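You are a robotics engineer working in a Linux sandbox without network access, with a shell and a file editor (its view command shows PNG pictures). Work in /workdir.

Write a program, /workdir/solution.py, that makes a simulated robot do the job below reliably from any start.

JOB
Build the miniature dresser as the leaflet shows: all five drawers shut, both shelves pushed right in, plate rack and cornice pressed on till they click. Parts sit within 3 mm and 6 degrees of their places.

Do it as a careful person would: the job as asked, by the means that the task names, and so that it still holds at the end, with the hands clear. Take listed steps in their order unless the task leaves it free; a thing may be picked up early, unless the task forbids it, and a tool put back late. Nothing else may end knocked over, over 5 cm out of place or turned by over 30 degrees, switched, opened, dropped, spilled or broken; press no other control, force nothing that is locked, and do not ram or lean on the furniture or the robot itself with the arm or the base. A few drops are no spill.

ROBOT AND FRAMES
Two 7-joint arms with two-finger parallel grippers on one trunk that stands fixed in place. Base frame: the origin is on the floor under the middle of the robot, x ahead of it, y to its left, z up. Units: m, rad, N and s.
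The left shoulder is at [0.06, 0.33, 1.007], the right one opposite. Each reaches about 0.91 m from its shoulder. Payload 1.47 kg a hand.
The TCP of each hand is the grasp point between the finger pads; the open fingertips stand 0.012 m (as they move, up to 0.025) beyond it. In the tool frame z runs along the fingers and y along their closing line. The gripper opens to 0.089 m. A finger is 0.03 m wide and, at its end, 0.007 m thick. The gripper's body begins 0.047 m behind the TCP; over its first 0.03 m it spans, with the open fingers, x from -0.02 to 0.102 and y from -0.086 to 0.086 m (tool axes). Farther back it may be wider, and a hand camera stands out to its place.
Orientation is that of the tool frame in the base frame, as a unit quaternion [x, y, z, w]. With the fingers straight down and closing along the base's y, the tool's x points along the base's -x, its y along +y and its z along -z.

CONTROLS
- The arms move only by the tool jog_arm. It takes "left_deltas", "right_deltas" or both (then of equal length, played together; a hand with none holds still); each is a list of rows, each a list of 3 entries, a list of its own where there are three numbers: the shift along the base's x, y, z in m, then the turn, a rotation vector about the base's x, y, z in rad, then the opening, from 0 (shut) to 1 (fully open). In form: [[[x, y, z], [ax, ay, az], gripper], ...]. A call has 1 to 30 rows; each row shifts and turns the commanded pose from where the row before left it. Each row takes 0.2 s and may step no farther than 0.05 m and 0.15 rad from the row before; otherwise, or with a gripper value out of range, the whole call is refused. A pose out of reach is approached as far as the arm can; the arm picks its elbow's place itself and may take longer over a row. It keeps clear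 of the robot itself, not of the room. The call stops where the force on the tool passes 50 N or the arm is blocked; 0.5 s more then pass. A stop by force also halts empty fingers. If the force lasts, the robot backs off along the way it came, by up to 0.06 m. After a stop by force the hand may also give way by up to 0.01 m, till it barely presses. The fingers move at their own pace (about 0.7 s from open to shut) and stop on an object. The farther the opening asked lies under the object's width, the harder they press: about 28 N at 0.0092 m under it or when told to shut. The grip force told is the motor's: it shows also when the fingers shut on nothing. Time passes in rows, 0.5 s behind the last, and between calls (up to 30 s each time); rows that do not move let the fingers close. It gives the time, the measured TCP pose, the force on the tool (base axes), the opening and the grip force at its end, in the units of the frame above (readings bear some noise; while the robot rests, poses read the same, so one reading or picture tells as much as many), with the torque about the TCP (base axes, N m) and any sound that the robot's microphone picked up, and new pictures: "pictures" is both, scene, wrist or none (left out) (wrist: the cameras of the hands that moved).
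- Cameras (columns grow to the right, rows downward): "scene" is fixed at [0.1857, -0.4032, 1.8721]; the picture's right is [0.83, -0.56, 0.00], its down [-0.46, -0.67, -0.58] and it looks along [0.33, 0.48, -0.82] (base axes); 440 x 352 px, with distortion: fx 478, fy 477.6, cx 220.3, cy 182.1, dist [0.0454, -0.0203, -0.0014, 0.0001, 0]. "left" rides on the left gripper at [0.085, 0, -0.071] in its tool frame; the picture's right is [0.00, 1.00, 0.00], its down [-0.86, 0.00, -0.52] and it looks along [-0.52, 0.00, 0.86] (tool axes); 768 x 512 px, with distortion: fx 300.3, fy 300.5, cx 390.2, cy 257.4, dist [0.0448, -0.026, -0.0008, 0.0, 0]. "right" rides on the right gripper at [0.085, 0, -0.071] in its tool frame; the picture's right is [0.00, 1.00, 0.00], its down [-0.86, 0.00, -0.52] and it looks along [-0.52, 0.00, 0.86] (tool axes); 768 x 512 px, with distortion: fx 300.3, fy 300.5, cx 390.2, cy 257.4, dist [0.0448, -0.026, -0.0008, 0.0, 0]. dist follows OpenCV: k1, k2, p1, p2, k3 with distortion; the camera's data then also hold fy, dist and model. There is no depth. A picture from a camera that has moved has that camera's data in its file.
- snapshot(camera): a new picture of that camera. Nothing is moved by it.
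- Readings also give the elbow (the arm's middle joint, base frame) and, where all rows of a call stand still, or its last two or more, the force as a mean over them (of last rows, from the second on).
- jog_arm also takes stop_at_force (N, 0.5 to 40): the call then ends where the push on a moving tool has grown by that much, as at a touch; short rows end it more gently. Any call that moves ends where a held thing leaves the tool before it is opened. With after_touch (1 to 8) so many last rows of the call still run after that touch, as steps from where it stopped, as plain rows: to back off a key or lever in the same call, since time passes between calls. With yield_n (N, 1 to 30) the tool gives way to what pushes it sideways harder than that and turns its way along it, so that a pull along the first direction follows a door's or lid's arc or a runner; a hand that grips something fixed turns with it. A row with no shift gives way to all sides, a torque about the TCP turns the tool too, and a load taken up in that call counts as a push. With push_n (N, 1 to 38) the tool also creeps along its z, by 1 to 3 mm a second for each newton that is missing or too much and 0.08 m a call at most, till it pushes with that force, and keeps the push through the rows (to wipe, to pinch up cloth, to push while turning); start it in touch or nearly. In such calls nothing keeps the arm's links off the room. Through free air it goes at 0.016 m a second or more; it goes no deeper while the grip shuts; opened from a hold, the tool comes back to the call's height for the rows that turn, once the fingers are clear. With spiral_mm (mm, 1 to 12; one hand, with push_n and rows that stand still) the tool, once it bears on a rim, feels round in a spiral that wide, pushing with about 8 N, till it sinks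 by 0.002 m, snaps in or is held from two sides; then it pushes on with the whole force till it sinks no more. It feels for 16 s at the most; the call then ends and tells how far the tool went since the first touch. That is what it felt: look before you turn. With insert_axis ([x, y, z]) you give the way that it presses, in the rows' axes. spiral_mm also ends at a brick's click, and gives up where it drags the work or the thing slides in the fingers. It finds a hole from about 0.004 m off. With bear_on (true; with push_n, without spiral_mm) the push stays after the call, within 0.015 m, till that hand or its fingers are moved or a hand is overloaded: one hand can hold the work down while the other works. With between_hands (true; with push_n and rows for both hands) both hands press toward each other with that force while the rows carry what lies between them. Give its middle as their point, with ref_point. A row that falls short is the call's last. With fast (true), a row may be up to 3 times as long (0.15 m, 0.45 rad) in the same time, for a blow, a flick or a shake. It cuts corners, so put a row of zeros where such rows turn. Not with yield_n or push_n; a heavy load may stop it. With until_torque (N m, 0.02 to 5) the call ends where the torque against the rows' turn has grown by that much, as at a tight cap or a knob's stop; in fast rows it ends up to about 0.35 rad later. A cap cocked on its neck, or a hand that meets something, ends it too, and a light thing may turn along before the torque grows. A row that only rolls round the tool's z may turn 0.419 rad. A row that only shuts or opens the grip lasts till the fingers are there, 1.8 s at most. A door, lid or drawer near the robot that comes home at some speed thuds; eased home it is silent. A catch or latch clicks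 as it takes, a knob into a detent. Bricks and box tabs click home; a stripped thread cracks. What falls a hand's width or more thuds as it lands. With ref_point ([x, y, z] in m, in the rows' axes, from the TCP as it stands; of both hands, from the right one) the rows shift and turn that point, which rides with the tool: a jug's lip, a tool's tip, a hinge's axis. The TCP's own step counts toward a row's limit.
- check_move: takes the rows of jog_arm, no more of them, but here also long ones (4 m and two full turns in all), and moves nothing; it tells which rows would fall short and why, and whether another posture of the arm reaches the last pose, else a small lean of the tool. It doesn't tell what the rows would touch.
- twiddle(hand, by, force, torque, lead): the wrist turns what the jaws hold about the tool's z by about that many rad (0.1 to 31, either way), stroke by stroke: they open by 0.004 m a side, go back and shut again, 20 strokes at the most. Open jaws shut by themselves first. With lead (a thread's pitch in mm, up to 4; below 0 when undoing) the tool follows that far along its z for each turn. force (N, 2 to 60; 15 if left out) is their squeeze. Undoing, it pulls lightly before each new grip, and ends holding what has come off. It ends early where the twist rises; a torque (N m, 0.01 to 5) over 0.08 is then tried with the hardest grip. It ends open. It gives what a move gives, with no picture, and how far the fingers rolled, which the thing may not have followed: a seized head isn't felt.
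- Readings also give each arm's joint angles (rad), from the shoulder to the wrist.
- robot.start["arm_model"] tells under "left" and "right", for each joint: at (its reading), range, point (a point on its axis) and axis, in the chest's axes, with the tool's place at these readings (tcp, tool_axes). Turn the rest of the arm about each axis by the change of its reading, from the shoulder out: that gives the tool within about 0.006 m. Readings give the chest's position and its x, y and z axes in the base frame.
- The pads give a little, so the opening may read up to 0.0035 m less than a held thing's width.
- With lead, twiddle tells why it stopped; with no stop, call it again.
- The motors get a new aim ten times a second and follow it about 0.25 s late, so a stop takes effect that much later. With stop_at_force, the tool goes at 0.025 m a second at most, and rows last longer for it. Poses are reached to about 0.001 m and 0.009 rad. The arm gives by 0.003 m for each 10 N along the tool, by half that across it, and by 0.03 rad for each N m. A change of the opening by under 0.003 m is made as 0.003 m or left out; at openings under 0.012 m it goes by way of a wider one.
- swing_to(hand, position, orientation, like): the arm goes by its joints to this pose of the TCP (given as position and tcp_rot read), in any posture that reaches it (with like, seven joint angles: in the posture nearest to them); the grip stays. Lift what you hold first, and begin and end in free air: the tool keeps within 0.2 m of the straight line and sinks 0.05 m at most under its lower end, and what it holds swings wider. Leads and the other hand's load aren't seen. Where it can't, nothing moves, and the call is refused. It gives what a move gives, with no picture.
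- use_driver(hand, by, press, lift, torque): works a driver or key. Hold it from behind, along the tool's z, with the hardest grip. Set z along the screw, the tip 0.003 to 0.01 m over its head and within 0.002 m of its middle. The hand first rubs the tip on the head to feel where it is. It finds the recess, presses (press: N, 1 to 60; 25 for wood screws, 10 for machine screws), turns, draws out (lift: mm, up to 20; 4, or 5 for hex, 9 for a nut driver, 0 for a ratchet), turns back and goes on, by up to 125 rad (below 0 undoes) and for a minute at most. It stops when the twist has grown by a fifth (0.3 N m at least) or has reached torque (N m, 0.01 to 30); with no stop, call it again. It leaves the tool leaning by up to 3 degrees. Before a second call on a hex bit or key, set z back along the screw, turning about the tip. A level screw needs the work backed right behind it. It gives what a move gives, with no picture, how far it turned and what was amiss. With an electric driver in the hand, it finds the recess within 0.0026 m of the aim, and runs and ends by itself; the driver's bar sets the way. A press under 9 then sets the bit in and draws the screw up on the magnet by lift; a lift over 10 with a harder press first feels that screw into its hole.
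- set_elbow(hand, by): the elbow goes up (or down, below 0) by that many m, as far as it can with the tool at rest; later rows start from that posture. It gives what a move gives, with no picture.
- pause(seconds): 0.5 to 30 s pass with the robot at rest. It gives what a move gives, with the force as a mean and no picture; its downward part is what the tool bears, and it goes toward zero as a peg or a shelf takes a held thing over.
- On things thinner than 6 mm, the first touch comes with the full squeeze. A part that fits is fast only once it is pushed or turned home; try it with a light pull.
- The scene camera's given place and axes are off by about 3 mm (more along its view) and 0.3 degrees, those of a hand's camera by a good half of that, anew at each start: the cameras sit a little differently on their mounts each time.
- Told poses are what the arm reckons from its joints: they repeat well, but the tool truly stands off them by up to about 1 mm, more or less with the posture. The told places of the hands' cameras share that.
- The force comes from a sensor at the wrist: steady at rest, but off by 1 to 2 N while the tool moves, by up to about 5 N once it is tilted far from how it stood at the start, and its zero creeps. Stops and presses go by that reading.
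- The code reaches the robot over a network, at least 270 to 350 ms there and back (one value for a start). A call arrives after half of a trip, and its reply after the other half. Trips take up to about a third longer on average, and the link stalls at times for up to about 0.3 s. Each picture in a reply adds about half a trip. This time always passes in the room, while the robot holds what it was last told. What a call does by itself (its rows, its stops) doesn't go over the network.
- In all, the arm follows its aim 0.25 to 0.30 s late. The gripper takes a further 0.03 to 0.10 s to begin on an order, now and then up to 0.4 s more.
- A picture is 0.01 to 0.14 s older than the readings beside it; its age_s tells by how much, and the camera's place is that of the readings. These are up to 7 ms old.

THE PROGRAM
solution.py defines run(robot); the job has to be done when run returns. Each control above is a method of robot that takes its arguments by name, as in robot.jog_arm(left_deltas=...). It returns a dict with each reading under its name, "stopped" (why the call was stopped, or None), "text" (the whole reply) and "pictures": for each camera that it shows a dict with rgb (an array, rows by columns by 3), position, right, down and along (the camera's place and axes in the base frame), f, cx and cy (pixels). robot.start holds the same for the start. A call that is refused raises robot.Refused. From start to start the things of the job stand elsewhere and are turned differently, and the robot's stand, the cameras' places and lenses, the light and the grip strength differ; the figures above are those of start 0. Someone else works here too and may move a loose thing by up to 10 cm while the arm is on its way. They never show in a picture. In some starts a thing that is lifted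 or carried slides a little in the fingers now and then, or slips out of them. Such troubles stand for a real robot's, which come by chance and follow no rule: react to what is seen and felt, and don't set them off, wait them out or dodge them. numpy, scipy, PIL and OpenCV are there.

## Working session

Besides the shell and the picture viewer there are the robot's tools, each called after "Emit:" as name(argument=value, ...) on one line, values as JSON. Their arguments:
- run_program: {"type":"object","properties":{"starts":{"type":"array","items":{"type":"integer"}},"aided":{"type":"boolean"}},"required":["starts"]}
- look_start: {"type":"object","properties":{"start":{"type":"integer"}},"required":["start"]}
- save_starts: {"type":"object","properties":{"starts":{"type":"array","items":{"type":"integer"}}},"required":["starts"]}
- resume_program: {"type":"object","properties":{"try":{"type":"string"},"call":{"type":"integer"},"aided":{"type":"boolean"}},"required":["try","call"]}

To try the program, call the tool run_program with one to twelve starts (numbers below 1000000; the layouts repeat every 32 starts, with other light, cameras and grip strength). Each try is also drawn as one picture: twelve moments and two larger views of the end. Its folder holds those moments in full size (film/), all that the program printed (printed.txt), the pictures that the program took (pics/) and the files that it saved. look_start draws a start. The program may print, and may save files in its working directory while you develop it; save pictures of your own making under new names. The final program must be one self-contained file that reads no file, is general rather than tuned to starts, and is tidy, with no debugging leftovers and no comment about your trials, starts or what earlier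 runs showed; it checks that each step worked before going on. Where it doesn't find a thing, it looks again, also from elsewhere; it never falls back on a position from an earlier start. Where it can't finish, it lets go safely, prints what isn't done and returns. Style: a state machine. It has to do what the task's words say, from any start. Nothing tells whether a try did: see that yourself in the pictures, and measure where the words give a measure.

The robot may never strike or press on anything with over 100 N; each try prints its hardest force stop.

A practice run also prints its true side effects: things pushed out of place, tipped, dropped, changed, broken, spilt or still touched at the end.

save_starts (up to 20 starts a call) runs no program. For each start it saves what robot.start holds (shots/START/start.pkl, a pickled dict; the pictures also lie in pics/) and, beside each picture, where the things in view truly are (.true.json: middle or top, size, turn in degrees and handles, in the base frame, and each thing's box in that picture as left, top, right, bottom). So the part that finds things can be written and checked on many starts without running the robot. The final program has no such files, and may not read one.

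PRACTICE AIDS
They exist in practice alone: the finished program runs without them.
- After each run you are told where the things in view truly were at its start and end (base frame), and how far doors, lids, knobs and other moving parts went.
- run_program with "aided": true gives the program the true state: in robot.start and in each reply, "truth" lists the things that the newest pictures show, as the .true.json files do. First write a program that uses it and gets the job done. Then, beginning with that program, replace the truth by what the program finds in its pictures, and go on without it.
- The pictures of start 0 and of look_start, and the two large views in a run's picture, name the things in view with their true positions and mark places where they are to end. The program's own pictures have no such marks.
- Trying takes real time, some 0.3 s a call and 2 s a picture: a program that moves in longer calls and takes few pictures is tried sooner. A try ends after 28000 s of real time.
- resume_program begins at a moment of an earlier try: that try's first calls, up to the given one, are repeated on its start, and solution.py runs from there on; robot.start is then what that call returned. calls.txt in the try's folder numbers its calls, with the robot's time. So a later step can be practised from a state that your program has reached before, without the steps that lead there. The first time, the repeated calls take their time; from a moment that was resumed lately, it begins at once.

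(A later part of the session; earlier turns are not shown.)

```bash
cd /workdir; cat src/85_handle.py
```

```text
# ---------------------------------------------------------------- handling parts

GUARD, BEAR, PRESS = 14, 9, 28
# How far the arm gives for each newton, and how much of that it gives outward when it presses down.
GIVE, OUTWARD = 0.55 * MM, 0.3
# How far aside of its way, in the two directions across it, a part is led in at each attempt.
ATTEMPTS = np.array([(0, 0), (0, 0), (0, 0.8), (0, -0.8)]) * MM


class Handler(Chooser):
    """Carries out the chosen moves, and checks each by sight and by feel.

    A step that finds things lying otherwise than believed does nothing more and returns False, to be chosen anew.
    """

    def __init__(self, robot):
        super().__init__(robot)
        self.ways_out, self.clicked = {}, set()

    def enter(self, hand, T, way_out):
        """Moves gently into a tight place, and notes the way out of it and the opening for that."""
        self.ways_out[hand] = way_out, hand.asked
        self.jog(hand, [T], 0.005, stop_at_force=GUARD)

    def relax(self, hand):
        """Takes the strain off an arm that presses on something."""
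        for _ in range(2):
            if not near(hand.aim, hand.T, 1.5, 1):
                self.jog(hand, [hand.T], 0.006)

    def leave(self, hand):
        if hand in self.ways_out:
            self.relax(hand)
            way_out, opening = self.ways_out.pop(hand)
            if opening > hand.asked and not self.load(hand):
                self.rig.grip(hand, opening)
            self.jog(hand, way_out, 0.008)

    def close(self, hand, least, most, name):
        """Closes the fingers, which must then hold something of such a width."""
        self.rig.grip(hand, 0)
        if not max(least - 3 * MM, least / 2) < hand.width < most + 3 * MM:
            raise Trouble(f"the {hand.name} hand didn't get hold of the {name}")

    def let_go(self, hand, part, opening):
        self.relax(hand)
        part.T, part.hand, part.tries = self.where(part), None, 0
        self.ways_out[hand] = [hand.T @ shift(z=-BACK)], opening
        self.leave(hand)

    def bear(self, hand, force):
        """Presses down step by step, keeping the tool over its spot, until the force has grown by so much."""
        spot, before = hand.T[:3, 3], hand.force[2]
        down = OUTWARD * unit((hand.arm.shoulder - spot) * (1, 1, 0)) - EZ
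        for _ in range(8):
            missing, aside = force - (hand.force[2] - before), (spot - hand.T[:3, 3]) * (1, 1, 0)
            if (missing < 2 and np.linalg.norm(aside) < 1.2 * MM) or spot[2] - hand.T[2, 3] > 0.014:
                break
            self.jog(hand, [moved(hand.aim, aside + down * GIVE * min(missing, 11))], 0.003)

    def refresh(self, part, view):
        """Fits a lying part and its neighbours to a view. Tells whether the part is nearly as it was believed."""
        believed = part.T
        self.notice(view, [part])
        if not self.track(part, view):
            self.ghosts.append((part.plain, part.T))
            self.lose(part)
            raise Trouble(f"the {part.kind.name} isn't where it was")
        self.weigh_facing(part, [view])
        self.settle(part)
        for other in self.others(part):
            close = not other.hand and other.kind.bulk.at(other.T).distance(apply(part.T, part.shape.corners())).min() < 0.05
            if close and view.shows(apply(other.T, other.shape.corners()), [part]).mean() > 0.6 and self.track(other, view):
                self.settle(other)
        return near(believed, part.T, 6, 6)

    def inspect(self, part, view):
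        """Fits a held part to a view. Tells whether it is nearly as it was believed."""
        believed = part.T
        self.notice(view)
        if not self.track(part, view):
            raise Trouble(f"the {part.kind.name} doesn't show in the {part.hand} hand")
        self.weigh_facing(part, [view])
        return near(believed, part.T, 4, 5)

    def study(self, part):
        """Takes a close, low look at a lying part, from one end or the other."""
        side = heading(part.T[:, 1] + part.T[:, 2]) / DEG + (30, 150, -60)[part.looks % 3]
        part.looks += 1
        distance = 0.14 + part.shape.half.max()
        view = self.look(apply(part.T, part.shape.corners()), sights(side, 30, distance) + sights(side + 180, 30, distance), [part])
        if view:
            self.refresh(part, view)

    def take(self, part, pick):
        """Grips a lying part and lifts it."""
        hand, believed = pick.hand, part.T
        self.begin(hand, pick.way, pick.opening)
        if not self.refresh(part, self.snap(hand)):
            return False
        if part.facing < DECIDED and part.looks < 3:
            self.study(part)
            return False
        approach, tool, *carried = (part.T @ inv(believed) @ T for T in pick.tools)
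        others = self.room + self.blocks_of([part])
        part.failed_grips.append(pick.slant)
        if hand_room(others, np.array([tool, tool, blend(approach, tool, 0.5)]), np.array([pick.width, pick.opening, pick.opening])).min() < 0.3 * MM:
            return False
        self.jog(hand, [approach, blend(approach, tool, 0.4)], 0.01)
        self.enter(hand, tool, [approach])
        self.close(hand, pick.grip.width, pick.width, part.kind.name)
        part.old_places.append(part.T)
        part.T, part.hand, part.pinched = inv(pick.grip.T), hand.name, pick.grip.width
        self.ways_out[hand] = carried[-1:], pick.opening
        self.jog(hand, carried, 0.006)
        del self.ways_out[hand]
        self.rig.grip(hand, 0)
        self.check(hand)
        self.inspect(part, self.snap(hand))
        part.failed_grips.pop()
        return True

    def hand_over(self, part, move):
        giver, taker, meeting = move.pick.hand, move.drop.hand, move.meeting
        self.travel(giver, meeting.giving)
        believed = part.T
        if not self.inspect(part, self.snap(giver)):
            return False
        self.begin(taker, meeting.taking, move.opening)
        self.check(giver)
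        self.inspect(part, self.snap(taker))
        if not near(believed, part.T, 7, 7):
            return False
        tool = self.where(part) @ move.drop.grip.T
        self.jog(taker, [tool @ shift(z=-BACK), tool @ shift(z=-0.6 * BACK)], 0.01)
        self.enter(taker, tool, [tool @ shift(z=-BACK)])
        self.close(taker, move.width, move.width, part.kind.name)
        del self.ways_out[taker]
        self.ways_out[giver] = [giver.T @ shift(z=-BACK)], part.pinched + WIDER[1]
        part.T, part.hand, part.pinched = inv(move.drop.grip.T), taker.name, move.width
        self.leave(giver)
        self.check(taker)
        self.inspect(part, self.snap(taker))
        return True

    def set_down(self, part, drop):
        hand, (hover, T) = drop.hand, drop.aim.poses
        self.travel(hand, drop.way)
        if not self.inspect(part, self.snap(hand)) or self.gone:
            return False
        self.jog(hand, [hover @ inv(part.T), moved(T, EZ * 0.012) @ inv(part.T)], 0.01)
        self.enter(hand, moved(T, -EZ * 0.7 * MM) @ inv(part.T), [hover @ inv(part.T)])
        self.let_go(hand, part, drop.opening)
        self.refresh(part, self.snap(hand))
        return True

    def put_down(self, part):
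        """Lets go of a held part just over the table, however it then lies."""
        hand, way = self.holder(part), self.dump(part)
        if way:
            with contextlib.suppress(Blocked):
                self.travel(hand, way)
        lowest = min(apply(self.where(part), part.kind.corners)[:, 2].min(), hand.T[2, 3] - tip(0) - 2 * MM)
        self.touch(hand, moved(hand.T, EZ * (self.bench.T[2, 3] + 1 * MM - lowest)), 6, 0.005)
        self.let_go(hand, part, part.pinched + WIDER[1])
        self.lose(part)

    def slot_sights(self, slot, sides=(-40, 40)):
        ahead = heading(self.dresser.T[:, 1]) / DEG
        return [sight for side in sides for sight in sights(ahead + side, 25, 0.16 + slot.kind.shape.half[0], 20)]

    def watch(self, hand, part, drop):
        """Brings a hand to where it sees a part go into its slot. Tells whether it did."""
        slot = drop.aim.slot
        points = np.vstack([apply(self.dresser.T @ slot.out(out), slot.nose) for out in (STAND_OFF[slot.kind] * MM, slot.free + 2 * MM)])
        return bool(self.arrive(lambda: self.vantage(hand, points, self.slot_sights(slot), [part], self.taken_by(drop),
                                                     hand_shape(drop.width).at(drop.tools[1]))))

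    def spot_dresser(self, view):
        if not self.dresser or not self.track(self.dresser, view):
            if self.dresser:
                self.lose(self.dresser)
            raise Trouble("the dresser isn't where it was")

    def close_in(self, touch):
        """Brings the fingertips to just before a spot on the dresser. Gives the tool's pose at that spot."""
        self.spot_dresser(self.snap(touch.hand))
        if not near(touch.frame, self.dresser.T, 9, 5):
            self.settle(self.dresser)
            raise Trouble("the dresser has moved")
        hover, start, end = (self.dresser.T @ inv(touch.frame) @ T for T in touch.tools)
        self.enter(touch.hand, start, [start, hover])
        return end

    def lay_on(self, touch):
        """Brings a hand onto the dresser's top, and grips that if the touch has a width."""
        self.jog(touch.hand, [self.close_in(touch)], 0.004, stop_at_force=GUARD)
        if touch.width:
            self.close(touch.hand, touch.width, touch.width, "dresser")

    def hold_down(self, slot, work):
        """Has the other hand hold the dresser, so that it neither slides nor tips. Tells whether it does."""
        brace = self.arrive(lambda: self.brace(slot, work))
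        if brace:
            self.lay_on(brace)
            self.bear(brace.hand, BEAR / 2 if brace.width else BEAR)
        return bool(brace)

    def measure(self, part, watcher=None):
        """Fits a held part and the dresser together in new pictures. Its own hand's camera places the dresser."""
        hand, dresser = self.holder(part), self.dresser
        views = [self.snap(hand)]
        self.check(hand)
        self.inspect(part, views[0])
        self.spot_dresser(views[0])
        if watcher:
            view, seen = self.snap(watcher), dresser.at(dresser.T)
            self.parts[self.parts.index(dresser)] = seen
            agrees = self.track(seen, view) and near(seen.T @ pose(dresser.shape.centre), dresser.T @ pose(dresser.shape.centre), 5, 1.5)
            self.parts[self.parts.index(seen)] = dresser
            view.camera = dresser.T @ inv(seen.T) @ view.camera
            if agrees and self.track(part, view):
                self.weigh_facing(part, [view])
                views.append(view)
        refine([part, dresser], views, [self.leeway(part, 1.5, 1.5), self.leeway(dresser, 1, 1)], self.parts, wobble=0.6 * MM)

    def tool_for(self, part, slot, out, aside=(0, 0)):
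        """The tool's pose that puts a held part so far out of its slot, and so far aside from its way."""
        return self.dresser.T @ moved(slot.out(out), EX * aside[0] + np.cross(EX, slot.way) * aside[1]) @ inv(part.T)

    def line_up(self, part, slot, watcher):
        for _ in range(5):
            T = self.tool_for(part, slot, STAND_OFF[slot.kind] * MM)
            if not near(T, self.holder(part).T, 60, 12):
                break
            self.jog(self.holder(part), [T], 0.006)
            self.measure(part, watcher)
            _, aside, angle = self.misfit(part, slot)
            if aside < 1.5 * MM and angle < 1.2 * DEG:
                return
        raise Trouble(f"the {slot.name} can't be lined up")

    def lead_in(self, part, drop, watcher, aside):
        """Leads a part that is lined up into its slot. Tells whether it went in; if not, it is drawn back."""
        hand, slot = drop.hand, drop.aim.slot
        self.ways_out[hand] = [self.tool_for(part, slot, STAND_OFF[slot.kind] * MM)], drop.opening
        self.jog(hand, [self.tool_for(part, slot, slot.free + 3 * MM, aside)], 0.003)
        self.touch(hand, self.tool_for(part, slot, slot.free - 5 * MM, aside), 6)
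        self.measure(part, watcher)
        out, off, angle = self.misfit(part, slot)
        went_in = out < slot.free - 2.5 * MM and off < 3 * MM and angle < 5 * DEG
        if went_in and not slot.pressed:
            if self.touch(hand, moved(hand.aim, self.dresser.T[:3, :3] @ slot.way * (out - drop.aim.left)), GUARD, 0.003):
                self.measure(part, watcher)
                went_in = self.misfit(part, slot)[0] < drop.aim.left + 7 * MM
        if not went_in:
            self.leave(hand)
        return went_in

    def mount(self, part, drop):
        """Brings a held part into its slot and lets it go, while the other hand holds the dresser or watches."""
        hand, slot, helper = drop.hand, drop.aim.slot, self.rig.other(drop.hand)
        self.travel(hand, drop.way)
        self.measure(part)
        if self.gone or not near(self.tool_for(part, slot, STAND_OFF[slot.kind] * MM), drop.tools[1], 8, 5):
            return False
        drop.way = self.planner(hand, skip=[part]).best(drop.tools, hand.q) or drop.way
        if not slot.pressed and self.hold_down(slot, drop):
            watcher = helper if slot.kind is SHELF else None
        else:
            watcher = helper if self.watch(helper, part, drop) else None
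        clicks = self.rig.clicks
        for aside in ATTEMPTS:
            self.line_up(part, slot, watcher)
            try:
                if self.lead_in(part, drop, watcher, aside):
                    break
            except Trouble:
                if part not in self.parts:
                    self.fit(slot, slot.free / 2)
                raise
        else:
            part.facing = 0
            raise Trouble(f"the {slot.name} doesn't go in")
        if slot.pressed:
            self.press(hand, slot, clicks)
        self.parts.remove(part)
        self.fit(slot, drop.aim.left)
        self.let_go(hand, part, drop.opening)
        self.leave(helper)
        self.settle(self.dresser)
        return True

    def press(self, hand, slot, clicks):
        """Presses on a gripped part; harder, if no click has been heard beyond so many."""
        self.bear(hand, PRESS)
        if self.rig.clicks == clicks:
            self.bear(hand, 10)
        if self.rig.clicks > clicks:
            self.clicked.add(slot)

    def press_again(self, slot):
        clasp = self.arrive(lambda: self.clasp(self.hands))
        if not clasp:
            raise Trouble(f"the {slot.name} can't be gripped for a press")
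        self.lay_on(clasp)
        self.press(clasp.hand, slot, self.rig.clicks)
        self.leave(clasp.hand)

    def push_home(self, slot, braced):
        push = self.arrive(lambda: self.push(slot, self.hands))
        if not push:
            raise Trouble(f"the {slot.name} can't be reached for a push")
        if braced:
            self.hold_down(slot, push)
        self.touch(push.hand, moved(self.close_in(push), self.dresser.T[:3, :3] @ slot.way * (2 + 2 * braced) * MM), GUARD, 0.003)
        self.fit(slot, 0.0)
        self.leave(push.hand)
        self.leave(self.rig.other(push.hand))

    def gauge(self, slot, view):
        """How far out of its slot a view shows a part, or None if it doesn't show there."""
        rest = Part(assembled({other: out for other, out in self.fitted.items() if other is not slot}), self.dresser.T)
        others, outs = [rest, *self.others(self.dresser)], np.arange(-1 * MM, slot.free, 1.5 * MM)
        trials = [Part(slot.kind, rest.T @ slot.out(out)) for out in outs]
        part = trials[np.argmax([support(trial, [view], others, 1.5) for trial in trials] - np.abs(outs - self.fitted[slot]))]
        play = spread(np.where(slot.way != 0, 2, 0.3), (0.5, 1, 0.3) if slot.pressed else (0.5, 0.3, 1))
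        refine([part, rest], [view], [play, self.leeway(self.dresser, 1, 1)], others)
        votes = colour_votes(part, view, others)
        if rating(part, [view], others) < SEEN or votes.sum() < 0:
            return None
        return ((apply(slot.seat, slot.nose) - apply(inv(rest.T) @ part.T, slot.nose)) @ slot.way).max()

    def view_slot(self, slot, sides):
        view = self.look(apply(self.dresser.T @ slot.seat, slot.kind.shape.corners()), self.slot_sights(slot, sides), [self.dresser])
        if not view:
            raise Trouble(f"the {slot.name} can't be looked at")
        self.notice(view, [self.dresser])
        self.spot_dresser(view)
        return view
```

```bash
cd /workdir; cat src/90_run.py; cat dev/core.py dev/sim.py dev/go.sh dev/build.sh dev/trace.py
```

```text
# ---------------------------------------------------------------- the state machine

State = enum.Enum("State", "ORIENT SURVEY PLAN FETCH DELIVER SEAT CHECK REVIEW RECOVER GIVE_UP DONE")
# How far out of its slot a part may show: at a first look, and at most.
HOME, NEARLY_HOME = 1.3 * MM, 2.2 * MM


class Builder(Handler):
    """Each state is a method that does one step and gives the next state. Any trouble leads to RECOVER."""

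    def __init__(self, robot):
        super().__init__(robot)
        self.part = self.slot = None
        self.searches, self.setbacks, self.reviewed = 0, 0, False
        self.steps, self.pushes = collections.Counter(), collections.Counter()

    def run(self):
        state = State.ORIENT
        while state is not State.DONE:
            self.steps[self.slot] += 1
            if self.steps[self.slot] > 90:
                state = State.GIVE_UP
            try:
                following = getattr(self, "on_" + state.name.lower())()
                self.setbacks *= state in (State.PLAN, State.RECOVER)
                state = following
            except Trouble as trouble:
                print(f"{state.name}: {trouble}")
                state = State.DONE if state is State.GIVE_UP else State.RECOVER

    def on_orient(self):
        """Finds the table; if the first pictures don't show it, from a little aside."""
        if self.find_table(self.rig.robot.start["pictures"]):
            return State.SURVEY
        for step in (0.04, -0.08, 0.04):
            for hand in self.hands:
                self.jog(hand, [moved(hand.T, (0.02, step, 0))])
            pictures = {}
            for camera in ("scene", "left", "right"):
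                self.rig.call("snapshot", camera=camera)
                pictures.update(self.rig.reply["pictures"])
            if self.find_table(pictures):
                return State.SURVEY
        return State.GIVE_UP

    def on_survey(self):
        """Looks for the missing parts: first where they were last, then all over the table."""
        if self.gone:
            self.searches = min(self.searches, 2)
            self.look_around(self.gone.pop())
        else:
            self.searches += 1
            self.survey((0, 35, -35)[(self.searches - 1) % 3])
        return State.PLAN

    def on_plan(self):
        """Turns to the leaflet's next slot, once everything is found and nothing is in hand."""
        self.slot = slot = next((slot for slot in SLOTS if slot not in self.done), None)
        self.part = next((part for part in self.parts if part.hand), None)
        if not any(self.missing(kind) for kind in KIT):
            self.searches, self.gone = 0, []
        elif self.gone or self.searches < 3:
            return State.SURVEY
        if not self.dresser:
            return State.GIVE_UP
        if slot is None:
            return State.REVIEW
        if self.part:
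            return State.DELIVER
        if slot in self.fitted:
            return State.CHECK if self.stands() else State.FETCH
        return State.FETCH if any(part.kind is slot.kind for part in self.parts) else State.GIVE_UP

    def aims_for(self, part, site):
        """The aims that would finish with a part for now, or none if it only has to be put aside."""
        if part is self.dresser:
            return [] if self.blockers(ZONE.at(site)) else [self.table_aim(site)]
        ready = np.array_equal(site, self.dresser.T) and not set(self.blockers(ZONE.at(site))) - {part}
        return self.slot_aims(self.slot) if ready and part.kind is self.slot.kind and self.slot not in self.fitted else []

    def move_for(self, part, site):
        """The best move of a part: to its aim, if need be by way of the other hand, else to a free place."""
        holds, aims = self.holds(part), self.aims_for(part, site)
        if not holds:
            return None
        move = aims and self.direct(part, holds, aims)
        if aims and not move and (part.kind not in DRAWERS or len(part.old_places) > 2):
            move = self.relayed(part, holds, aims)
        if move:
            return move
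        if aims and part is not self.dresser and not self.reachable_slot(part, aims):
            self.bad_sites.append(self.dresser.T)
        spots = self.spot_aims(part, site)
        moves = itertools.chain((self.direct(part, holds, [aim]) for aim in spots[:40]), (self.relayed(part, holds, [aim]) for aim in spots[:6]))
        return next(filter(None, moves), None)

    def reachable_slot(self, part, aims):
        drops = self.drops(part, aims, part.kind.grips)
        return any(self.reachable(hand, drops, [part]) for hand in self.hands)

    def on_fetch(self):
        """Takes up what is in the way, or the dresser if it has to move, or the part for the slot."""
        site = self.site()
        wanted = [part for part in self.parts if part.kind is self.slot.kind]
        wanted.sort(key=lambda part: gap(part.T, site)[0] + 0.1 * len(part.failed_grips) - part.T[2, 2])
        crowd = [part for part in self.blockers(self.keep_clear) if part is not self.crowded]
        parts = crowd or self.blockers(ZONE.at(site)) or (wanted if np.array_equal(site, self.dresser.T) else [self.dresser])
        for self.part in parts:
            move = self.move_for(self.part, site)
            if move:
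                if not self.take(self.part, move.pick):
                    return State.PLAN
                if self.part is self.crowded:
                    self.keep_clear, self.crowded = Blocks(), None
                return State.DELIVER
        self.clear_way_to(parts[0])
        return State.PLAN

    def on_deliver(self):
        """Takes the held part one step on: to the other hand, onto the table or into its slot."""
        part = self.part
        part.tries += 1
        self.check(self.holder(part))
        move = part.tries < 9 and self.move_for(part, self.site())
        if not move:
            self.put_down(part)
        elif move.meeting:
            self.hand_over(part, move)
        elif not move.drop.aim.slot:
            self.set_down(part, move.drop)
        elif self.mount(part, move.drop):
            return State.SEAT if part.kind in DRAWERS else State.CHECK
        return State.PLAN

    def on_seat(self):
        slot = self.slot
        self.pushes[slot] += 1
        if self.pushes[slot] > 7:
            return State.GIVE_UP
        if slot.pressed:
            self.press_again(slot)
        else:
            self.push_home(slot, slot.kind is SHELF or self.pushes[slot] > 2)
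        return State.CHECK

    def on_check(self):
        """A part counts as in place when it shows right home and, if it is to click, has been pressed until it did."""
        slot = self.slot
        for sides in ((-40, 40), (0,)):
            view = self.view_slot(slot, sides)
            out = self.gauge(slot, view)
            if out is not None:
                break
        self.fit(slot, out)
        if out is None:
            self.gone.append((self.dresser.T @ slot.out(slot.free))[:3, 3])
            raise Trouble(f"the {slot.name} isn't in its place")
        silent = slot.pressed and slot not in self.clicked and self.pushes[slot] < 2
        if silent or out > (NEARLY_HOME if self.reviewed or self.pushes[slot] > 1 else HOME):
            return State.SEAT
        for other in [other for other in self.fitted if other not in self.done]:
            if other is slot or (self.reviewed and not other.pressed and (self.gauge(other, view) or 1) < HOME):
                self.fit(other, 0.0)
                self.done.add(other)
        for memory in (self.ghosts, *(hand.shunned for hand in self.hands)):
            memory.clear()
        return State.PLAN

    def on_review(self):
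        """Has every slot checked once more, and then clears the hands."""
        if not self.reviewed:
            self.reviewed = True
            self.done.clear()
            return State.PLAN
        for hand in self.hands:
            self.park(hand)
        print("The dresser is built.")
        return State.DONE

    def on_recover(self):
        """Backs the hands out of tight places; after several troubles in a row, well away."""
        self.setbacks += 1
        for part in self.parts:
            part.tries += 2 * bool(part.hand)
        for hand in reversed(list(self.ways_out)):
            self.leave(hand)
        for hand in self.parking if self.setbacks > 2 else ():
            if hand.T[2, 3] < TABLE_TOP + 0.25:
                self.jog(hand, [moved(hand.T, EZ * 0.03)], 0.008)
            with contextlib.suppress(Blocked):
                self.park(hand)
        return State.PLAN if self.bench else State.GIVE_UP

    def on_give_up(self):
        print("Not done:", ", ".join(slot.name for slot in SLOTS if slot not in self.done) or "clearing the hands")
        for hand in reversed(list(self.ways_out)):
            with contextlib.suppress(Trouble):
                self.leave(hand)
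        for hand in self.parking:
            with contextlib.suppress(Trouble):
                if self.load(hand):
                    self.put_down(self.load(hand))
                self.park(hand)
        return State.DONE


def run(robot):
    Builder(robot).run()
import pickle,glob,sys,time,json
for _f in sorted(glob.glob('/workdir/src/[1-9]*.py')): exec(compile(open(_f).read(),_f,'exec'))
np.set_printoptions(precision=4,suppress=True,linewidth=170)
def cam_of(p): return pose(p['position'],Rotation.from_matrix(np.column_stack([p['right'],p['down'],p['along']])).as_matrix())
def sheet(ims,cols,out='/workdir/dev/v/a.png'):
    ims=list(ims)
    while len(ims)%cols: ims.append(ims[0]*0)
    cv2.imwrite(out,np.vstack([np.hstack(ims[i:i+cols]) for i in range(0,len(ims),cols)])[...,::-1])
def overlay(view,things,size=(760,400),pad=15,gamma=1.0,full=False,others=()):
    U=[Trace(t,view,[o for o in [*things,*others] if o is not t],5000).uv for t in things]
    U=np.vstack(U); H,W=view.image.shape[:2]
    if full or len(U)==0: lo,hi=np.array([0,0]),np.array([W,H])
    else: lo=np.clip(U.min(0)-pad,0,[W-8,H-8]).astype(int); hi=np.clip(U.max(0)+pad,8,[W,H]).astype(int)
    sc=min(size[0]/(hi[0]-lo[0]),size[1]/(hi[1]-lo[1]))
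    im=(255*(np.clip(view.image,0,255)/255)**gamma).astype(np.uint8)
    im=cv2.resize(im[lo[1]:hi[1],lo[0]:hi[0]],None,fx=sc,fy=sc,interpolation=cv2.INTER_CUBIC)
    for u in (U-lo+0.5)*sc-0.5: cv2.circle(im,(int(u[0]*16),int(u[1]*16)),13,(255,0,0),-1,cv2.LINE_AA,4)
    im=np.ascontiguousarray(im[::-1,::-1])
    o=np.zeros((size[1],size[0],3),np.uint8); o[:im.shape[0],:im.shape[1]]=im[:size[1],:size[0]]
    return o
KINDS={k.name:k for k in KIT}
def rundir(run): return glob.glob('/workdir/runs/%03d_start%s'%(int(run.split('/')[0]),(run+'/*').split('/')[1]))[0]
def true_base(st):
    t=[t for t in st['truth'] if t['name']=='dresser base'][0]
    return upright(*t['centre'],t['yaw']*DEG)@pose(-BASE.shape.centre)
def dd(A,B): o=offset(A,B); return np.round(np.r_[o[:3]/MM,o[3:]/DEG],1)
def parts_of(st):
    parts=[]
    for nm,T,hand,pi,fa,tw in st['parts']:
        p=Part(KINDS[nm],T); p.hand,p.pinched,p.facing,p.twin=hand,pi,fa,tw
        if p.kind is BASE:
            p.kind=assembled({SLOTS[i]:o for i,o in (st['fitted'] if 'fitted' in st else dict.fromkeys(st['filled'],0)).items()}); p.shape=p.kind.shape
        parts.append(p)
    return parts
def load_view(run,n):
    d=pickle.load(open(rundir(run)+f'/v{int(n):03d}.pkl','rb'))
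    pic=dict(d['pic']); pic['rgb']=cv2.imdecode(pic['jpg'],1)
    v=View(pic,d['camera'],d['tools'],Blocks(d['screens'])); v.table=d['table']; v.n=int(n); v.pic=pic
    return v,parts_of(d['state']),d['state']
def builder_at(st):
    from types import SimpleNamespace as NS
    start=dict(st['model'])
    for n,T,q,wd in zip(('left','right'),st['T'],st['q'],st['width']):
        for k,v in (('position',T[:3,3]),('tcp_rot',Rotation.from_matrix(T[:3,:3]).as_quat()),('joint angles',q),('gripper_width',wd),('ft_force',np.zeros(3))): start[n+'_'+k]=v
    w=Builder(NS(start=start)); w.parking=dict(zip(w.hands,st['parking'])); w.furnish(st['bench'],st['leaflet']); w.parts=parts_of(st)
    for h,m,t,a in zip(w.hands,st['mounts'],st['tints'],st['asked']): h.mount,h.tints,h.asked=m,t,a
    w.fitted={SLOTS[i]:o for i,o in st['fitted'].items()}; w.done={SLOTS[i] for i in st['done']}
    w.slot=next((s for s in SLOTS if s not in w.done),None)
    return w
def state(run,n): return pickle.load(open(rundir(run)+'/s%04d.pkl'%n,'rb'))
# kinematic dry run of the whole flow with perfect sight: sim.py "[layouts]" [-v]
exec(open('/workdir/dev/mock.py').read().split("if __name__")[0])
import traceback
V='-v' in sys.argv
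class Robot:
    class Refused(Exception): pass
    def __init__(s,n): s.start=Fake(n).start; s.t=0; s.calls=0
    def bind(s,w):
        s.w=w; s.q={h.name:h.q.copy() for h in w.hands}; s.T={h.name:h.T.copy() for h in w.hands}; s.wd={h.name:OPEN for h in w.hands}; s.arm={h.name:h.arm for h in w.hands}; s.stop={h.name:0 for h in w.hands}
    def rep(s):
        s.calls+=1; d={'text':'','stopped':None}
        for n in s.q: d.update({n+'_position':s.T[n][:3,3],n+'_tcp_rot':Rotation.from_matrix(s.T[n][:3,:3]).as_quat(),n+'_joint angles':s.q[n],n+'_gripper_width':s.wd[n],n+'_ft_force':np.zeros(3)})
        return d
    def jog_arm(s,left_deltas=None,right_deltas=None,**k):
        n,rows=('left',left_deltas) if left_deltas else ('right',right_deltas); P=[]
        for a,b,g in rows:
            assert np.linalg.norm(a)<=0.05 and np.linalg.norm(b)<=0.15
            s.T[n]=moved(turned_about(s.T[n],s.T[n][:3,3],b),a); P.append(s.T[n])
        tr,ok=s.arm[n].follow(s.q[n],P); s.q[n]=tr[0,-1]; s.t+=0.2*len(rows)+0.9
        if s.arm[n].slack(s.q[n])[0]<0: print('    joint limit',n,s.q[n].round(2))
        if g>0: s.stop[n]=0
        s.wd[n]=max(g*OPEN,s.stop[n]); return s.rep()
    def swing_to(s,hand,position,orientation,like):
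        s.T[hand]=pose(position,Rotation.from_quat(orientation).as_matrix()); s.q[hand]=np.array(like); s.t+=3; return s.rep()
class Dry(Builder):
    def snap(s,hand): s.rig.robot.t+=0.6; return 1
    def track(s,*a): return True
    def weigh_facing(s,*a): pass
    def notice(s,*a): pass
    def refresh(s,*a): return True
    def measure(s,*a): pass
    def bear(s,*a): s.rig.clicks+=1
    def gauge(s,*a): return 1e-4
    def on_orient(s): return State.PLAN
    def lose(s,part): print('    lose',part.kind.name); part.T,part.hand=s.where(part),None; rest=part.kind.rests[0]; part.T=upright(*part.T[:2,3],0.73,heading(part.T[:,0]))@rest
    def close(s,hand,least,most,name): s.rig.robot.stop[hand.name]=least; Builder.close(s,hand,least,most,name)
    def move_for(s,part,site):
        t=time.time(); m=Builder.move_for(s,part,site)
        if not part.hand: s.notes.append(part.kind.name[:2]+('?' if not m else ('' if m.drop.aim.slot else '>')+m.pick.hand.name[0].upper()+('+' if m.meeting else '')))
        if V: print('  ',s.slot.name,'|',part.kind.name,tell(m) if m and m.pick.slant else m and 'held', '%.0fs'%(time.time()-t),flush=True)
        return m
    def hold_down(s,*a):
        r=Builder.hold_down(s,*a)
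        if not r: s.notes.append('NOBRACE')
        return r
    def watch(s,*a):
        r=Builder.watch(s,*a)
        if not r: s.notes.append('NOWATCH')
        return r
    def put_down(s,*a): s.notes.append('DUMP'); Builder.put_down(s,*a)
if __name__=='__main__':
  for n in eval(sys.argv[1]):
    w0=world(n); r=Robot(n); w=Dry(r); r.bind(w); w.furnish(w0.bench.T,w0.leaflet.T); w.parts=w0.parts; w.notes=[]; w.searches=3
    for p in w.parts: p.facing=999
    t=time.time()
    try: w.run()
    except Exception: traceback.print_exc()
    print(n,len(w.done),'cpu %.0f t %.0f'%(time.time()-t,r.t),' '.join(w.notes),flush=True)
#!/bin/bash
# go.sh [resume pickle or -] [python settings] : builds the traced program
cd /workdir; : > /tmp/set.py
if [ -n "$1" ] && [ "$1" != - ]; then echo "RESUME='$(base64 -w0 $1)'" >> /tmp/set.py; fi
echo "$2" >> /tmp/set.py
dev/build.sh dev/trace.py /tmp/set.py
#!/bin/bash
# build.sh [extra files...] : concatenates the sources into solution.py
cd /workdir; cat src/*.py "$@" > solution.py; python3 -m py_compile solution.py && wc -l solution.py


import pickle,time,traceback,base64,os
np.set_printoptions(precision=2,suppress=True,linewidth=200)
_T0=time.process_time(); _N=[0]; _W=[None]; _log=open('log.txt','w')
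def log(*a): print(*a,file=_log,flush=True)
def _p(T): return '(%.3f %.3f %.3f y%.0f t%.0f)'%(*T[:3,3],heading(T[:,0])/DEG,np.arccos(np.clip(T[2,2],-1,1))/DEG)
def _d(A,B): o=offset(A,B); return '[%.1f %.1f %.1f|%.1f %.1f %.1f]'%(*(o[:3]/MM),*(o[3:]/DEG))
def _wrap(cls,name,after=None,before=None):
    f=getattr(cls,name)
    def g(self,*a,**k):
        b=before(self,*a,**k) if before else None
        r=f(self,*a,**k)
        if after: after(self,r,b,*a,**k)
        return r
    setattr(cls,name,g)
_calls=[0]
def _call(self,r,b,control,**k):
    _calls[0]+=1; t=self.reply['text']
    extra={x:v for x,v in self.reply.items() if 'sound' in x or 'hear' in x}
    snd=[l for l in t.split('\n') if any(w in l for w in('click','thud','sound','hear','crack'))]
    if r or snd or extra: log('    call',_calls[0],control,'STOP' if r else '',(r or '')[:0 if 'as much as was asked' in (r or '') else 200],snd,extra,[(h.force.round(1).tolist(),round(h.width/MM,1)) for h in self.hands])
_wrap(Rig,'call',_call)
_init=View.__init__
def _i(self,picture,*a,**k): _init(self,picture,*a,**k); self.picture=picture
View.__init__=_i
_last=[None]
def _flush():
    if _last[0]:
        n,v=_last[0]; w=_W[0]
        pic={k:x for k,x in v.picture.items() if k!='rgb'}; pic['jpg']=cv2.imencode('.png',np.asarray(v.picture['rgb']))[1]
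        pickle.dump(dict(pic=pic,camera=v.camera,tools=v.tools,screens=v.screens.rows,table=v.table,state=_state(w)),open(f'v{n:03d}.pkl','wb')); _last[0]=None
def _state(w): return dict(parts=[(p.plain.name,p.T,p.hand,p.pinched,p.facing,p.twin) for p in w.parts],fitted={SLOTS.index(s):o for s,o in w.fitted.items()},done=[SLOTS.index(s) for s in w.done],truth=w.rig.reply.get('truth'),bench=w.bench.T,leaflet=w.leaflet.T,
    mounts=[h.mount for h in w.hands],tints=[h.tints for h in w.hands],asked=[h.asked for h in w.hands],q=[h.q for h in w.hands],T=[h.T for h in w.hands],width=[h.width for h in w.hands],
    parking=[w.parking[h] for h in w.hands],clicked=[SLOTS.index(s) for s in w.clicked],gone=w.gone,model=_W[1],calls=_calls[0])
def _snap(self,r,b,hand): _N[0]+=1; _last[0]=(_N[0],r); r.n=_N[0]
_wrap(Observer,'snap',_snap,lambda s,h:_flush())
_KN={'dresser base':BASE,'wide dresser drawer':WIDE,'small dresser drawer':SMALL,'plate rack':RACK,'dresser shelf':SHELF,'dresser cornice':CORNICE}
def _tr(s,part):
    T=s.where(part); c=apply(T,part.plain.shape.centre); tt=[t for t in s.rig.reply.get('truth') or [] if _KN.get(t['name']) is part.plain]
    if not tt: return ''
    t=min(tt,key=lambda t:np.linalg.norm(c-t['centre'])); d=np.linalg.norm(c-t['centre'])/MM; a=wrap(heading(T[:,0])-t['yaw']*DEG)/DEG*(t['tilt']<30); b=np.arccos(np.clip(T[2,2],-1,1))/DEG-t['tilt']
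    return ' TRUTH off %.0fmm yaw %.0f tilt %.0f'%(d,a,b) if d>4 or abs(a)>4 or abs(b)>4 else ''
_wrap(Observer,'track',lambda s,r,b,part,view:log('    track v%d'%view.n,part.kind.name,part.hand or '','' if r else 'FAILED',_d(b,part.T),'r%.2f'%rating(part,[view],s.others(part))+_tr(s,part)),lambda s,part,*a:part.T)
_wrap(Observer,'weigh_facing',lambda s,r,b,part,views:(b[0]<3*DECIDED or b[0]!=part.facing) and log('    facing',part.kind.name,round(b[0]),'->',round(part.facing),'TURNED' if gap(b[1],part.T)[1]>1 else ''),lambda s,part,*a:(part.facing,part.T))
_wrap(Observer,'find',lambda s,r,b,*a:log('    found',[(p.kind.name,_p(p.T@pose(p.shape.centre)),round(p.facing)) for p in s.parts if p not in b]),lambda s,*a:list(s.parts))
_wrap(Mover,'lose',None,lambda s,p:log('    LOSE',p.kind.name,_p(s.where(p)),'v',_N[0]))
def _mis(s,part,slot): return _d(s.dresser.T@slot.seat,s.where(part))+' left %.1f aside %.1f ang %.1f'%tuple(np.array(s.misfit(part,slot))/(MM,MM,DEG))
_wrap(Handler,'measure',lambda s,r,b,part,w=None:log('    measure v%d'%_N[0],_mis(s,part,s.slot),'dresser',_d(b,s.dresser.T)),lambda s,*a:s.dresser and s.dresser.T)
_wrap(Handler,'gauge',lambda s,r,b,slot,view:log('    gauge v%d'%view.n,slot.name,r and round(r/MM,1)))
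_wrap(Handler,'bear',lambda s,r,b,hand,f:log('    bear',f,hand.name,'calls',_calls[0]-b[2],'df',hand.force-b[1],'moved',(hand.T-b[0])[:3,3]/MM,'aim',(hand.aim-hand.T)[:3,3]/MM),lambda s,hand,f:(hand.T,hand.force,_calls[0]))
_wrap(Handler,'relax',lambda s,r,b,hand:_calls[0]>b and log('    relax',hand.name,_calls[0]-b,hand.force),lambda s,hand:_calls[0])
_wrap(Handler,'lead_in',lambda s,r,b,*a:log('    lead_in',r,[h.force.round(1).tolist() for h in s.hands]))
_sw=Rig.swing
def _swing(self,hand,q,T=None):
    try: return _sw(self,hand,q,T)
    except Blocked:
        o=self.other(hand); line=np.linspace(hand.q,q,9); P=Planner(hand,o.blocks(),hand.width)
        log('    refused',hand.name,hand.q.round(2).tolist(),q.round(2).tolist(),o.q.round(2).tolist(),'armgap',P.arm_gap(line)*1000//1,'handgap',P.hand_gap(hand.arm.frames(line)[3],0.08)*1000//1); raise
Rig.swing=_swing
def _tell(m):
    if not m: return 'NONE'
    p,d=m.pick,m.drop; f=lambda s:'-' if s is None else ','.join('%g'%round(x,2) for x in s)
    s='%s c%.1f pick %s g%s o%.0f'%(p.hand.name[0],m.cost,f(p.slant),(p.grip.T[:3,3]*1000).round(),p.opening*1000)
    if m.meeting: s+=' -> %s %s g%s at %s'%(d.hand.name[0],f(d.grip.slant),(d.grip.T[:3,3]*1000).round(),m.meeting.giving.tools[0][:3,3])
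    return s+(' slot left %.0f'%(d.aim.left*1000) if d.aim.slot else ' table '+_p(d.aim.poses[-1]))+' o%.0f'%(d.opening*1000)
_wrap(Builder,'move_for',lambda s,r,b,part,site:log('    move',part.kind.name,_tell(r)))
_wrap(Chooser,'best_touch',lambda s,r,b,*a:log('    tips',r and (r.hand.name,round(float(r.cost),1),(inv(s.dresser.T)@r.tools[-1])[:3,2:].T*[[1],[1000]]) and '%s c%.1f %s %s'%(r.hand.name,r.cost,(inv(s.dresser.T)@r.tools[-1])[:3,2],(inv(s.dresser.T)@r.tools[-1])[:3,3]/MM)))
_wrap(Handler,'close',lambda s,r,b,hand,lo,hi,name:log('    closed %.1f (%.1f..%.1f)'%(hand.width/MM,lo/MM,hi/MM),hand.force))
_wrap(Mover,'touch',lambda s,r,b,hand,T,force,*a:log('    touch',force,r,'moved %.1f short %.1f'%(gap(b,hand.T)[0]/MM,gap(T,hand.T)[0]/MM),hand.force),lambda s,hand,*a:hand.T)
_count=collections.Counter()
for _s in State:
    def _b(s,name=_s.name):
        _count[name]+=1
        log('%s %s call %d t=%s cpu %.0f'%(name,s.slot and s.slot.name,_calls[0],s.rig.reply.get('time'),time.process_time()-_T0))
        if s.bench and name in('PLAN','DELIVER','SEAT','CHECK'): pickle.dump(_state(s),open('s%04d.pkl'%_calls[0],'wb'))
        if len(s.done)>=STOP_AT or sum(_count.values())>MAX_STEPS: raise SystemExit
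    if _s is not State.DONE: _wrap(Builder,'on_'+_s.name.lower(),None,_b)
_tinit=Trouble.__init__
def _ti(self,m): _tinit(self,m); log('  TROUBLE',m,'call',_calls[0],'v',_N[0])
Trouble.__init__=_ti
KINDS={k.name:k for k in KIT}
def restore(w,d):
    w.parking=dict(zip(w.hands,d['parking'])); w.furnish(d['bench'],d['leaflet'])
    for h,m,t,a in zip(w.hands,d['mounts'],d['tints'],d['asked']): h.mount,h.tints,h.asked=m,t,a
    for n,T,hand,pi,fa,tw in d['parts']:
        p=Part(KINDS[n],T); p.hand,p.pinched,p.facing,p.twin=hand,pi,fa,tw; w.parts.append(p)
    w.done={SLOTS[i] for i in d['done']}; w.clicked={SLOTS[i] for i in d['clicked']}; w.gone=d['gone']; _calls[0]=d['calls']
    for i,o in d['fitted'].items(): w.fit(SLOTS[i],o)
STOP_AT,MAX_STEPS,RESUME,SKIP=99,250,None,0
def run(robot):
    d=RESUME and pickle.loads(base64.b64decode(RESUME))
    if d:
        st=dict(robot.start); st.update(d['model'])
        for n,T,q,wd in zip(('left','right'),d['T'],d['q'],d['width']):
            for k,v in (('position',T[:3,3]),('tcp_rot',Rotation.from_matrix(T[:3,:3]).as_quat()),('joint angles',q),('gripper_width',wd),('ft_force',np.zeros(3))): st.setdefault(n+'_'+k,v)
        robot.start.update(st)
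    w=Builder(robot); _W[:]=[w,{k:robot.start[k] for k in('arm_model','chest position')}]
    if d:
        restore(w,d); w.on_orient=lambda:State.PLAN
    try: w.run()
    except SystemExit: pass
    except Exception: traceback.print_exc(file=_log); print(traceback.format_exc()[-700:])
    _flush(); print('done',len(w.done),'cpu %.0f'%(time.process_time()-_T0),'calls',_calls[0],'views',_N[0])
```

```bash
cd /workdir; cat dev/lg.sh dev/vw.py dev/t_find.py dev/sv.py; grep -n "v12[0-9]\|v13[0-4]\|TROUBLE" runs/017_start6/log.txt | cut -c1-190 | sed -n 1,60p
```

```text
#!/bin/bash
# lg.sh RUN/START pattern before after [max]: compact excerpt of a log round the first matches
r=$(printf "%03d" ${1%/*}); grep -v "facing.*[0-9] $\|^PLAN" /workdir/runs/${r}_start${1#*/}/log.txt | sed -E 's/^ +//; s/ t=None//; s/small drawer/sm/g; s/wide drawer/wi/g; s/plate rack/rack/g; s/track //; s/  +/ /g; s/-0\.0/0/g; s/0\.0([] |])/0\1/g' | grep -m ${5:-1} -B$3 -A$4 -E "$2" | cut -c1-${W:-150}
# vw.py RUN n1 n2 ... [-f full] [-n no overlay] [-k kind substring] : sheet of traced views with the believed parts drawn in
exec(open('/workdir/dev/core.py').read())
if __name__=='__main__':
    a=sys.argv[1:]; full='-f' in a; raw='-n' in a; kind=a[a.index('-k')+1].split(',') if '-k' in a else None
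    ns=[x for x in a[1:] if x.isdigit()]; ims=[]
    size=(760,480) if len(ns)<=4 else (506,330)
    for n in ns:
        v,parts,st=load_view(a[0],n)
        sel=[p for p in parts if not kind or any(k in p.kind.name or k==p.hand for k in kind)]
        sel=[p for p in sel if len(Trace(p,v,[],50).uv)]
        if raw or not sel:
            im=cv2.resize(np.clip(v.image,0,255).astype(np.uint8),size)[::-1,::-1].copy()
        else: im=overlay(v,sel,size,full=full,others=[p for p in parts if p not in sel],gamma=0.8)
        cv2.putText(im,n,(5,20),0,0.7,(255,255,0),2); ims.append(im)
    sheet(ims,1 if len(ns)==1 else 2 if len(ns)<=4 else 3)
exec(open('/workdir/dev/vw.py').read().split("if __name__")[0])
exec(open('/workdir/dev/sv.py').read().split("if __name__")[0].split('\n',1)[1])
exec(open('/workdir/dev/mock.py').read().split("exec(open('/workdir/dev/core.py').read())")[1].split("if __name__")[0])
for a in sys.argv[1:]:
    n=a.split('/')[-1]; r=Fake(n); w=Observer(r); t=time.time()
    if '/' in a:
        st=None; views=[]
        for k in range(1,12):
            v,parts,st=load_view(a,k)
            if parts and views and len(views)>=7: break
            views.append(v)
            if parts: break
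        views=views[-7:]; truth=truth_of(int(n)%32); w.furnish(st['bench'],st['leaflet'])
    else:
        views,truth,bT=load_survey(n); w.find_table(r.start['pictures'])
        tints=[table_tint(v,bT) for v in views]
        for i,v in enumerate(views): v.table=np.median([x for x in (tints[:4] if i<4 else tints[4:]) if x is not None],0)
        refine([w.bench], views, [spread((5, 5, 0.5), (0, 0, 0.4))], wobble=1 * MM, reaches=(8, 5, 3, 2))
        search(w.leaflet, views, spread((45, 35, 0), (0, 0, 7)), (), 6000); refine([w.leaflet], views, [spread((5, 5, 0), (0, 0, 1))], wobble=1 * MM)
        w.furnish(w.bench.T,w.leaflet.T)
    w.find(views,*apply(w.bench.T,WORK_AREA)); o=[]
    for p in sorted(w.parts,key=lambda p:p.kind.name):
        tt=[x for x in truth if KN.get(x['name']) is p.kind]; c=apply(p.T,p.shape.centre); x=min(tt,key=lambda x:np.linalg.norm(c-x['centre']))
        d,ang=gap(p.T@pose(p.shape.centre),true_pose(x)@pose(p.shape.centre)); bad=d>0.004 or ang>5*DEG
        if bad or p.kind is CORNICE or p.facing<120: o.append('%s%s %.0f,%.0f r%.2f f%d'%('!'*int(bad),p.kind.name[:2],d*1000,ang/DEG,rating(p,w.nearest(p,views),w.others(p)),p.facing))
    print(a,'%.0fs'%(time.time()-t),len(w.parts),' | '.join(o),flush=True)
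exec(open('/workdir/dev/core.py').read())
def load_survey(n,run='011'):
    d=pickle.load(open(f'/workdir/runs/{run}_start{n}/survey.pkl','rb'))
    views=[View(v['pic'],v['camera'],v['tools'],Blocks(v['screens'])) for v in d['views']]
    T={}
    for tr in d['truth']:
        for t in tr: T[(t['name'],tuple(t['centre']))]=t
    return views,list(T.values()),d['bench']
if __name__=='__main__':
    ims=[]
    for a in sys.argv[1:]:
        n,ks=a.split(':'); views,_,_=load_survey(n)
        for k in ks: ims.append(cv2.resize(np.clip(views[int(k)].image,0,255).astype(np.uint8)[::-1,::-1],None,fx=0.66,fy=0.66,interpolation=cv2.INTER_AREA))
    sheet(ims,3)
116:  TROUBLE the right wide drawer doesn't go in call 125 v 34
163:  TROUBLE the right wide drawer doesn't go in call 161 v 44
213:  TROUBLE the right wide drawer doesn't go in call 199 v 55
265:  TROUBLE the dresser has moved call 254 v 71
446:    track v120 plate rack right  [-1.4 1.6 -0.5|-0.2 0.1 -0.0] r1.12
448:    track v121 plate rack left  [0.3 -0.7 0.7|-0.4 0.1 -0.0] r1.08
452:    track v122 plate rack left  [-0.1 -0.2 0.1|-0.2 0.0 0.0] r1.03
453:    track v122 base   [-0.4 -0.3 -0.7|-0.2 -0.1 0.1] r1.17
454:    measure v122 [0.3 -2.0 53.3|-0.0 1.0 -0.3] left 54.4 aside 2.3 ang 1.1 dresser [0.7 -0.5 -1.7|-0.3 -0.9 0.2]
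455:    track v123 plate rack left  [0.1 -0.2 -0.3|-0.1 0.0 -0.0] r1.06
456:    track v123 base   [3.9 1.6 -3.2|2.0 -2.5 0.7] r1.09 TRUTH off 6mm yaw 1 tilt 4
457:    track v124 base   [-4.5 -0.5 6.9|-1.2 3.3 -0.6] r1.06
458:    measure v124 [-0.8 -0.5 14.0|-2.4 3.4 -1.1] left 18.0 aside 2.5 ang 4.3 dresser [4.1 1.8 -3.4|2.2 -2.8 0.8]
459:    track v125 plate rack left  [-0.2 -0.3 -0.1|-0.2 0.2 0.0] r1.08
460:    track v125 base   [2.9 3.0 -3.0|2.7 -1.9 0.6] r1.08 TRUTH off 10mm yaw 1 tilt 7
461:    track v126 base   [-7.9 -3.2 10.8|-4.1 5.5 -1.5] r1.08
462:    measure v126 [-1.1 1.8 17.8|-2.9 2.1 -0.4] left 20.5 aside 2.4 ang 3.6 dresser [2.9 3.1 -3.0|2.8 -1.8 0.6]
463:    track v127 plate rack left  [-2.3 -0.7 0.5|-0.4 1.4 0.0] r1.05
464:    track v127 base   [-2.9 1.6 5.4|0.1 0.0 0.0] r1.02 TRUTH off 7mm yaw 1 tilt 5
465:    track v128 base   [-5.4 -5.1 7.5|-4.3 3.5 -1.5] r1.08
466:    measure v128 [-1.1 0.6 14.8|0.2 3.1 -0.2] left 18.2 aside 1.6 ang 3.1 dresser [-1.6 1.1 4.2|-0.3 -1.1 0.2]
467:    track v129 plate rack left  [0.1 -0.3 -0.3|-0.0 0.2 -0.0] r1.06
468:    track v129 base   [4.1 -1.2 -4.7|-0.1 -2.2 0.5] r1.13 TRUTH off 14mm yaw 2 tilt 8
469:    track v130 base   [-4.3 -9.3 15.9|-5.9 6.8 -3.1] r0.83 TRUTH off 9mm yaw -1 tilt 1
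470:    measure v130 [-1.8 2.1 22.1|0.2 2.8 -0.0] left 25.2 aside 3.0 ang 2.8 dresser [4.1 -1.2 -4.7|-0.1 -2.2 0.5]
471:    track v131 plate rack left  [-6.9 -0.3 0.6|-0.1 4.2 0.2] r1.07
472:    track v131 base   [-2.8 2.2 7.3|1.6 -1.8 -1.4] r1.05 TRUTH off 10mm yaw 0 tilt 7
473:    track v132 base   [-8.3 -4.9 10.4|-5.8 5.7 -0.5] r1.07
474:    measure v132 [-1.6 2.9 13.0|-1.0 5.7 1.6] left 19.3 aside 5.2 ang 6.0 dresser [-3.1 2.0 7.6|1.3 -1.4 -1.5]
475:  TROUBLE the plate rack can't be lined up call 497 v 132
480:    track v133 plate rack left  [-1.7 0.2 0.3|0.2 1.2 0.0] r1.10
481:    track v134 plate rack left  [0.3 -0.9 0.9|-0.1 -0.1 -0.0] r1.15
496:  TROUBLE the right arm has no free way call 528 v 138
501:  TROUBLE the right arm has no free way call 528 v 138
506:  TROUBLE the right arm has no free way call 528 v 138
519:  TROUBLE the dresser isn't where it was call 545 v 141
568:  TROUBLE the dresser isn't where it was call 600 v 155
610:  TROUBLE the dresser isn't where it was call 640 v 167
659:  TROUBLE the dresser isn't where it was call 689 v 181
```

```bash
cd /workdir; python3 dev/vw.py 17/6 122 123 124 125 -f -k base,rack; sed -n 440,452p runs/017_start6/log.txt | cut -c1-200
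```

```text
    track v117 plate rack   [0.6 1.2 0.6|-0.1 0.2 0.2] r1.18
    closed 13.2 (3.0..18.7) [0.5  0.45 5.01]
    track v118 plate rack right  [-0.9 0.1 0.5|0.1 -0.5 -0.1] r1.17
DELIVER plate rack call 463 t=None cpu 296
    move plate rack r c1.1 pick - g[-30.  12.  -6.] o13 -> l 1,28,4.71,0 g[ 0.  0. 93.] at [ 0.56 -0.01  0.85] slot left 0 o44
    track v119 plate rack right  [0.6 -0.3 0.8|-0.0 -0.2 0.2] r1.20
    track v120 plate rack right  [-1.4 1.6 -0.5|-0.2 0.1 -0.0] r1.12
    closed 27.5 (28.0..28.0) [ 0.28  1.66 -0.33]
    track v121 plate rack left  [0.3 -0.7 0.7|-0.4 0.1 -0.0] r1.08
PLAN plate rack call 477 t=None cpu 308
DELIVER plate rack call 477 t=None cpu 308
    move plate rack l c0.3 pick - g[-0.  0. 92.] o38 slot left 0 o44
    track v122 plate rack left  [-0.1 -0.2 0.1|-0.2 0.0 0.0] r1.03
```

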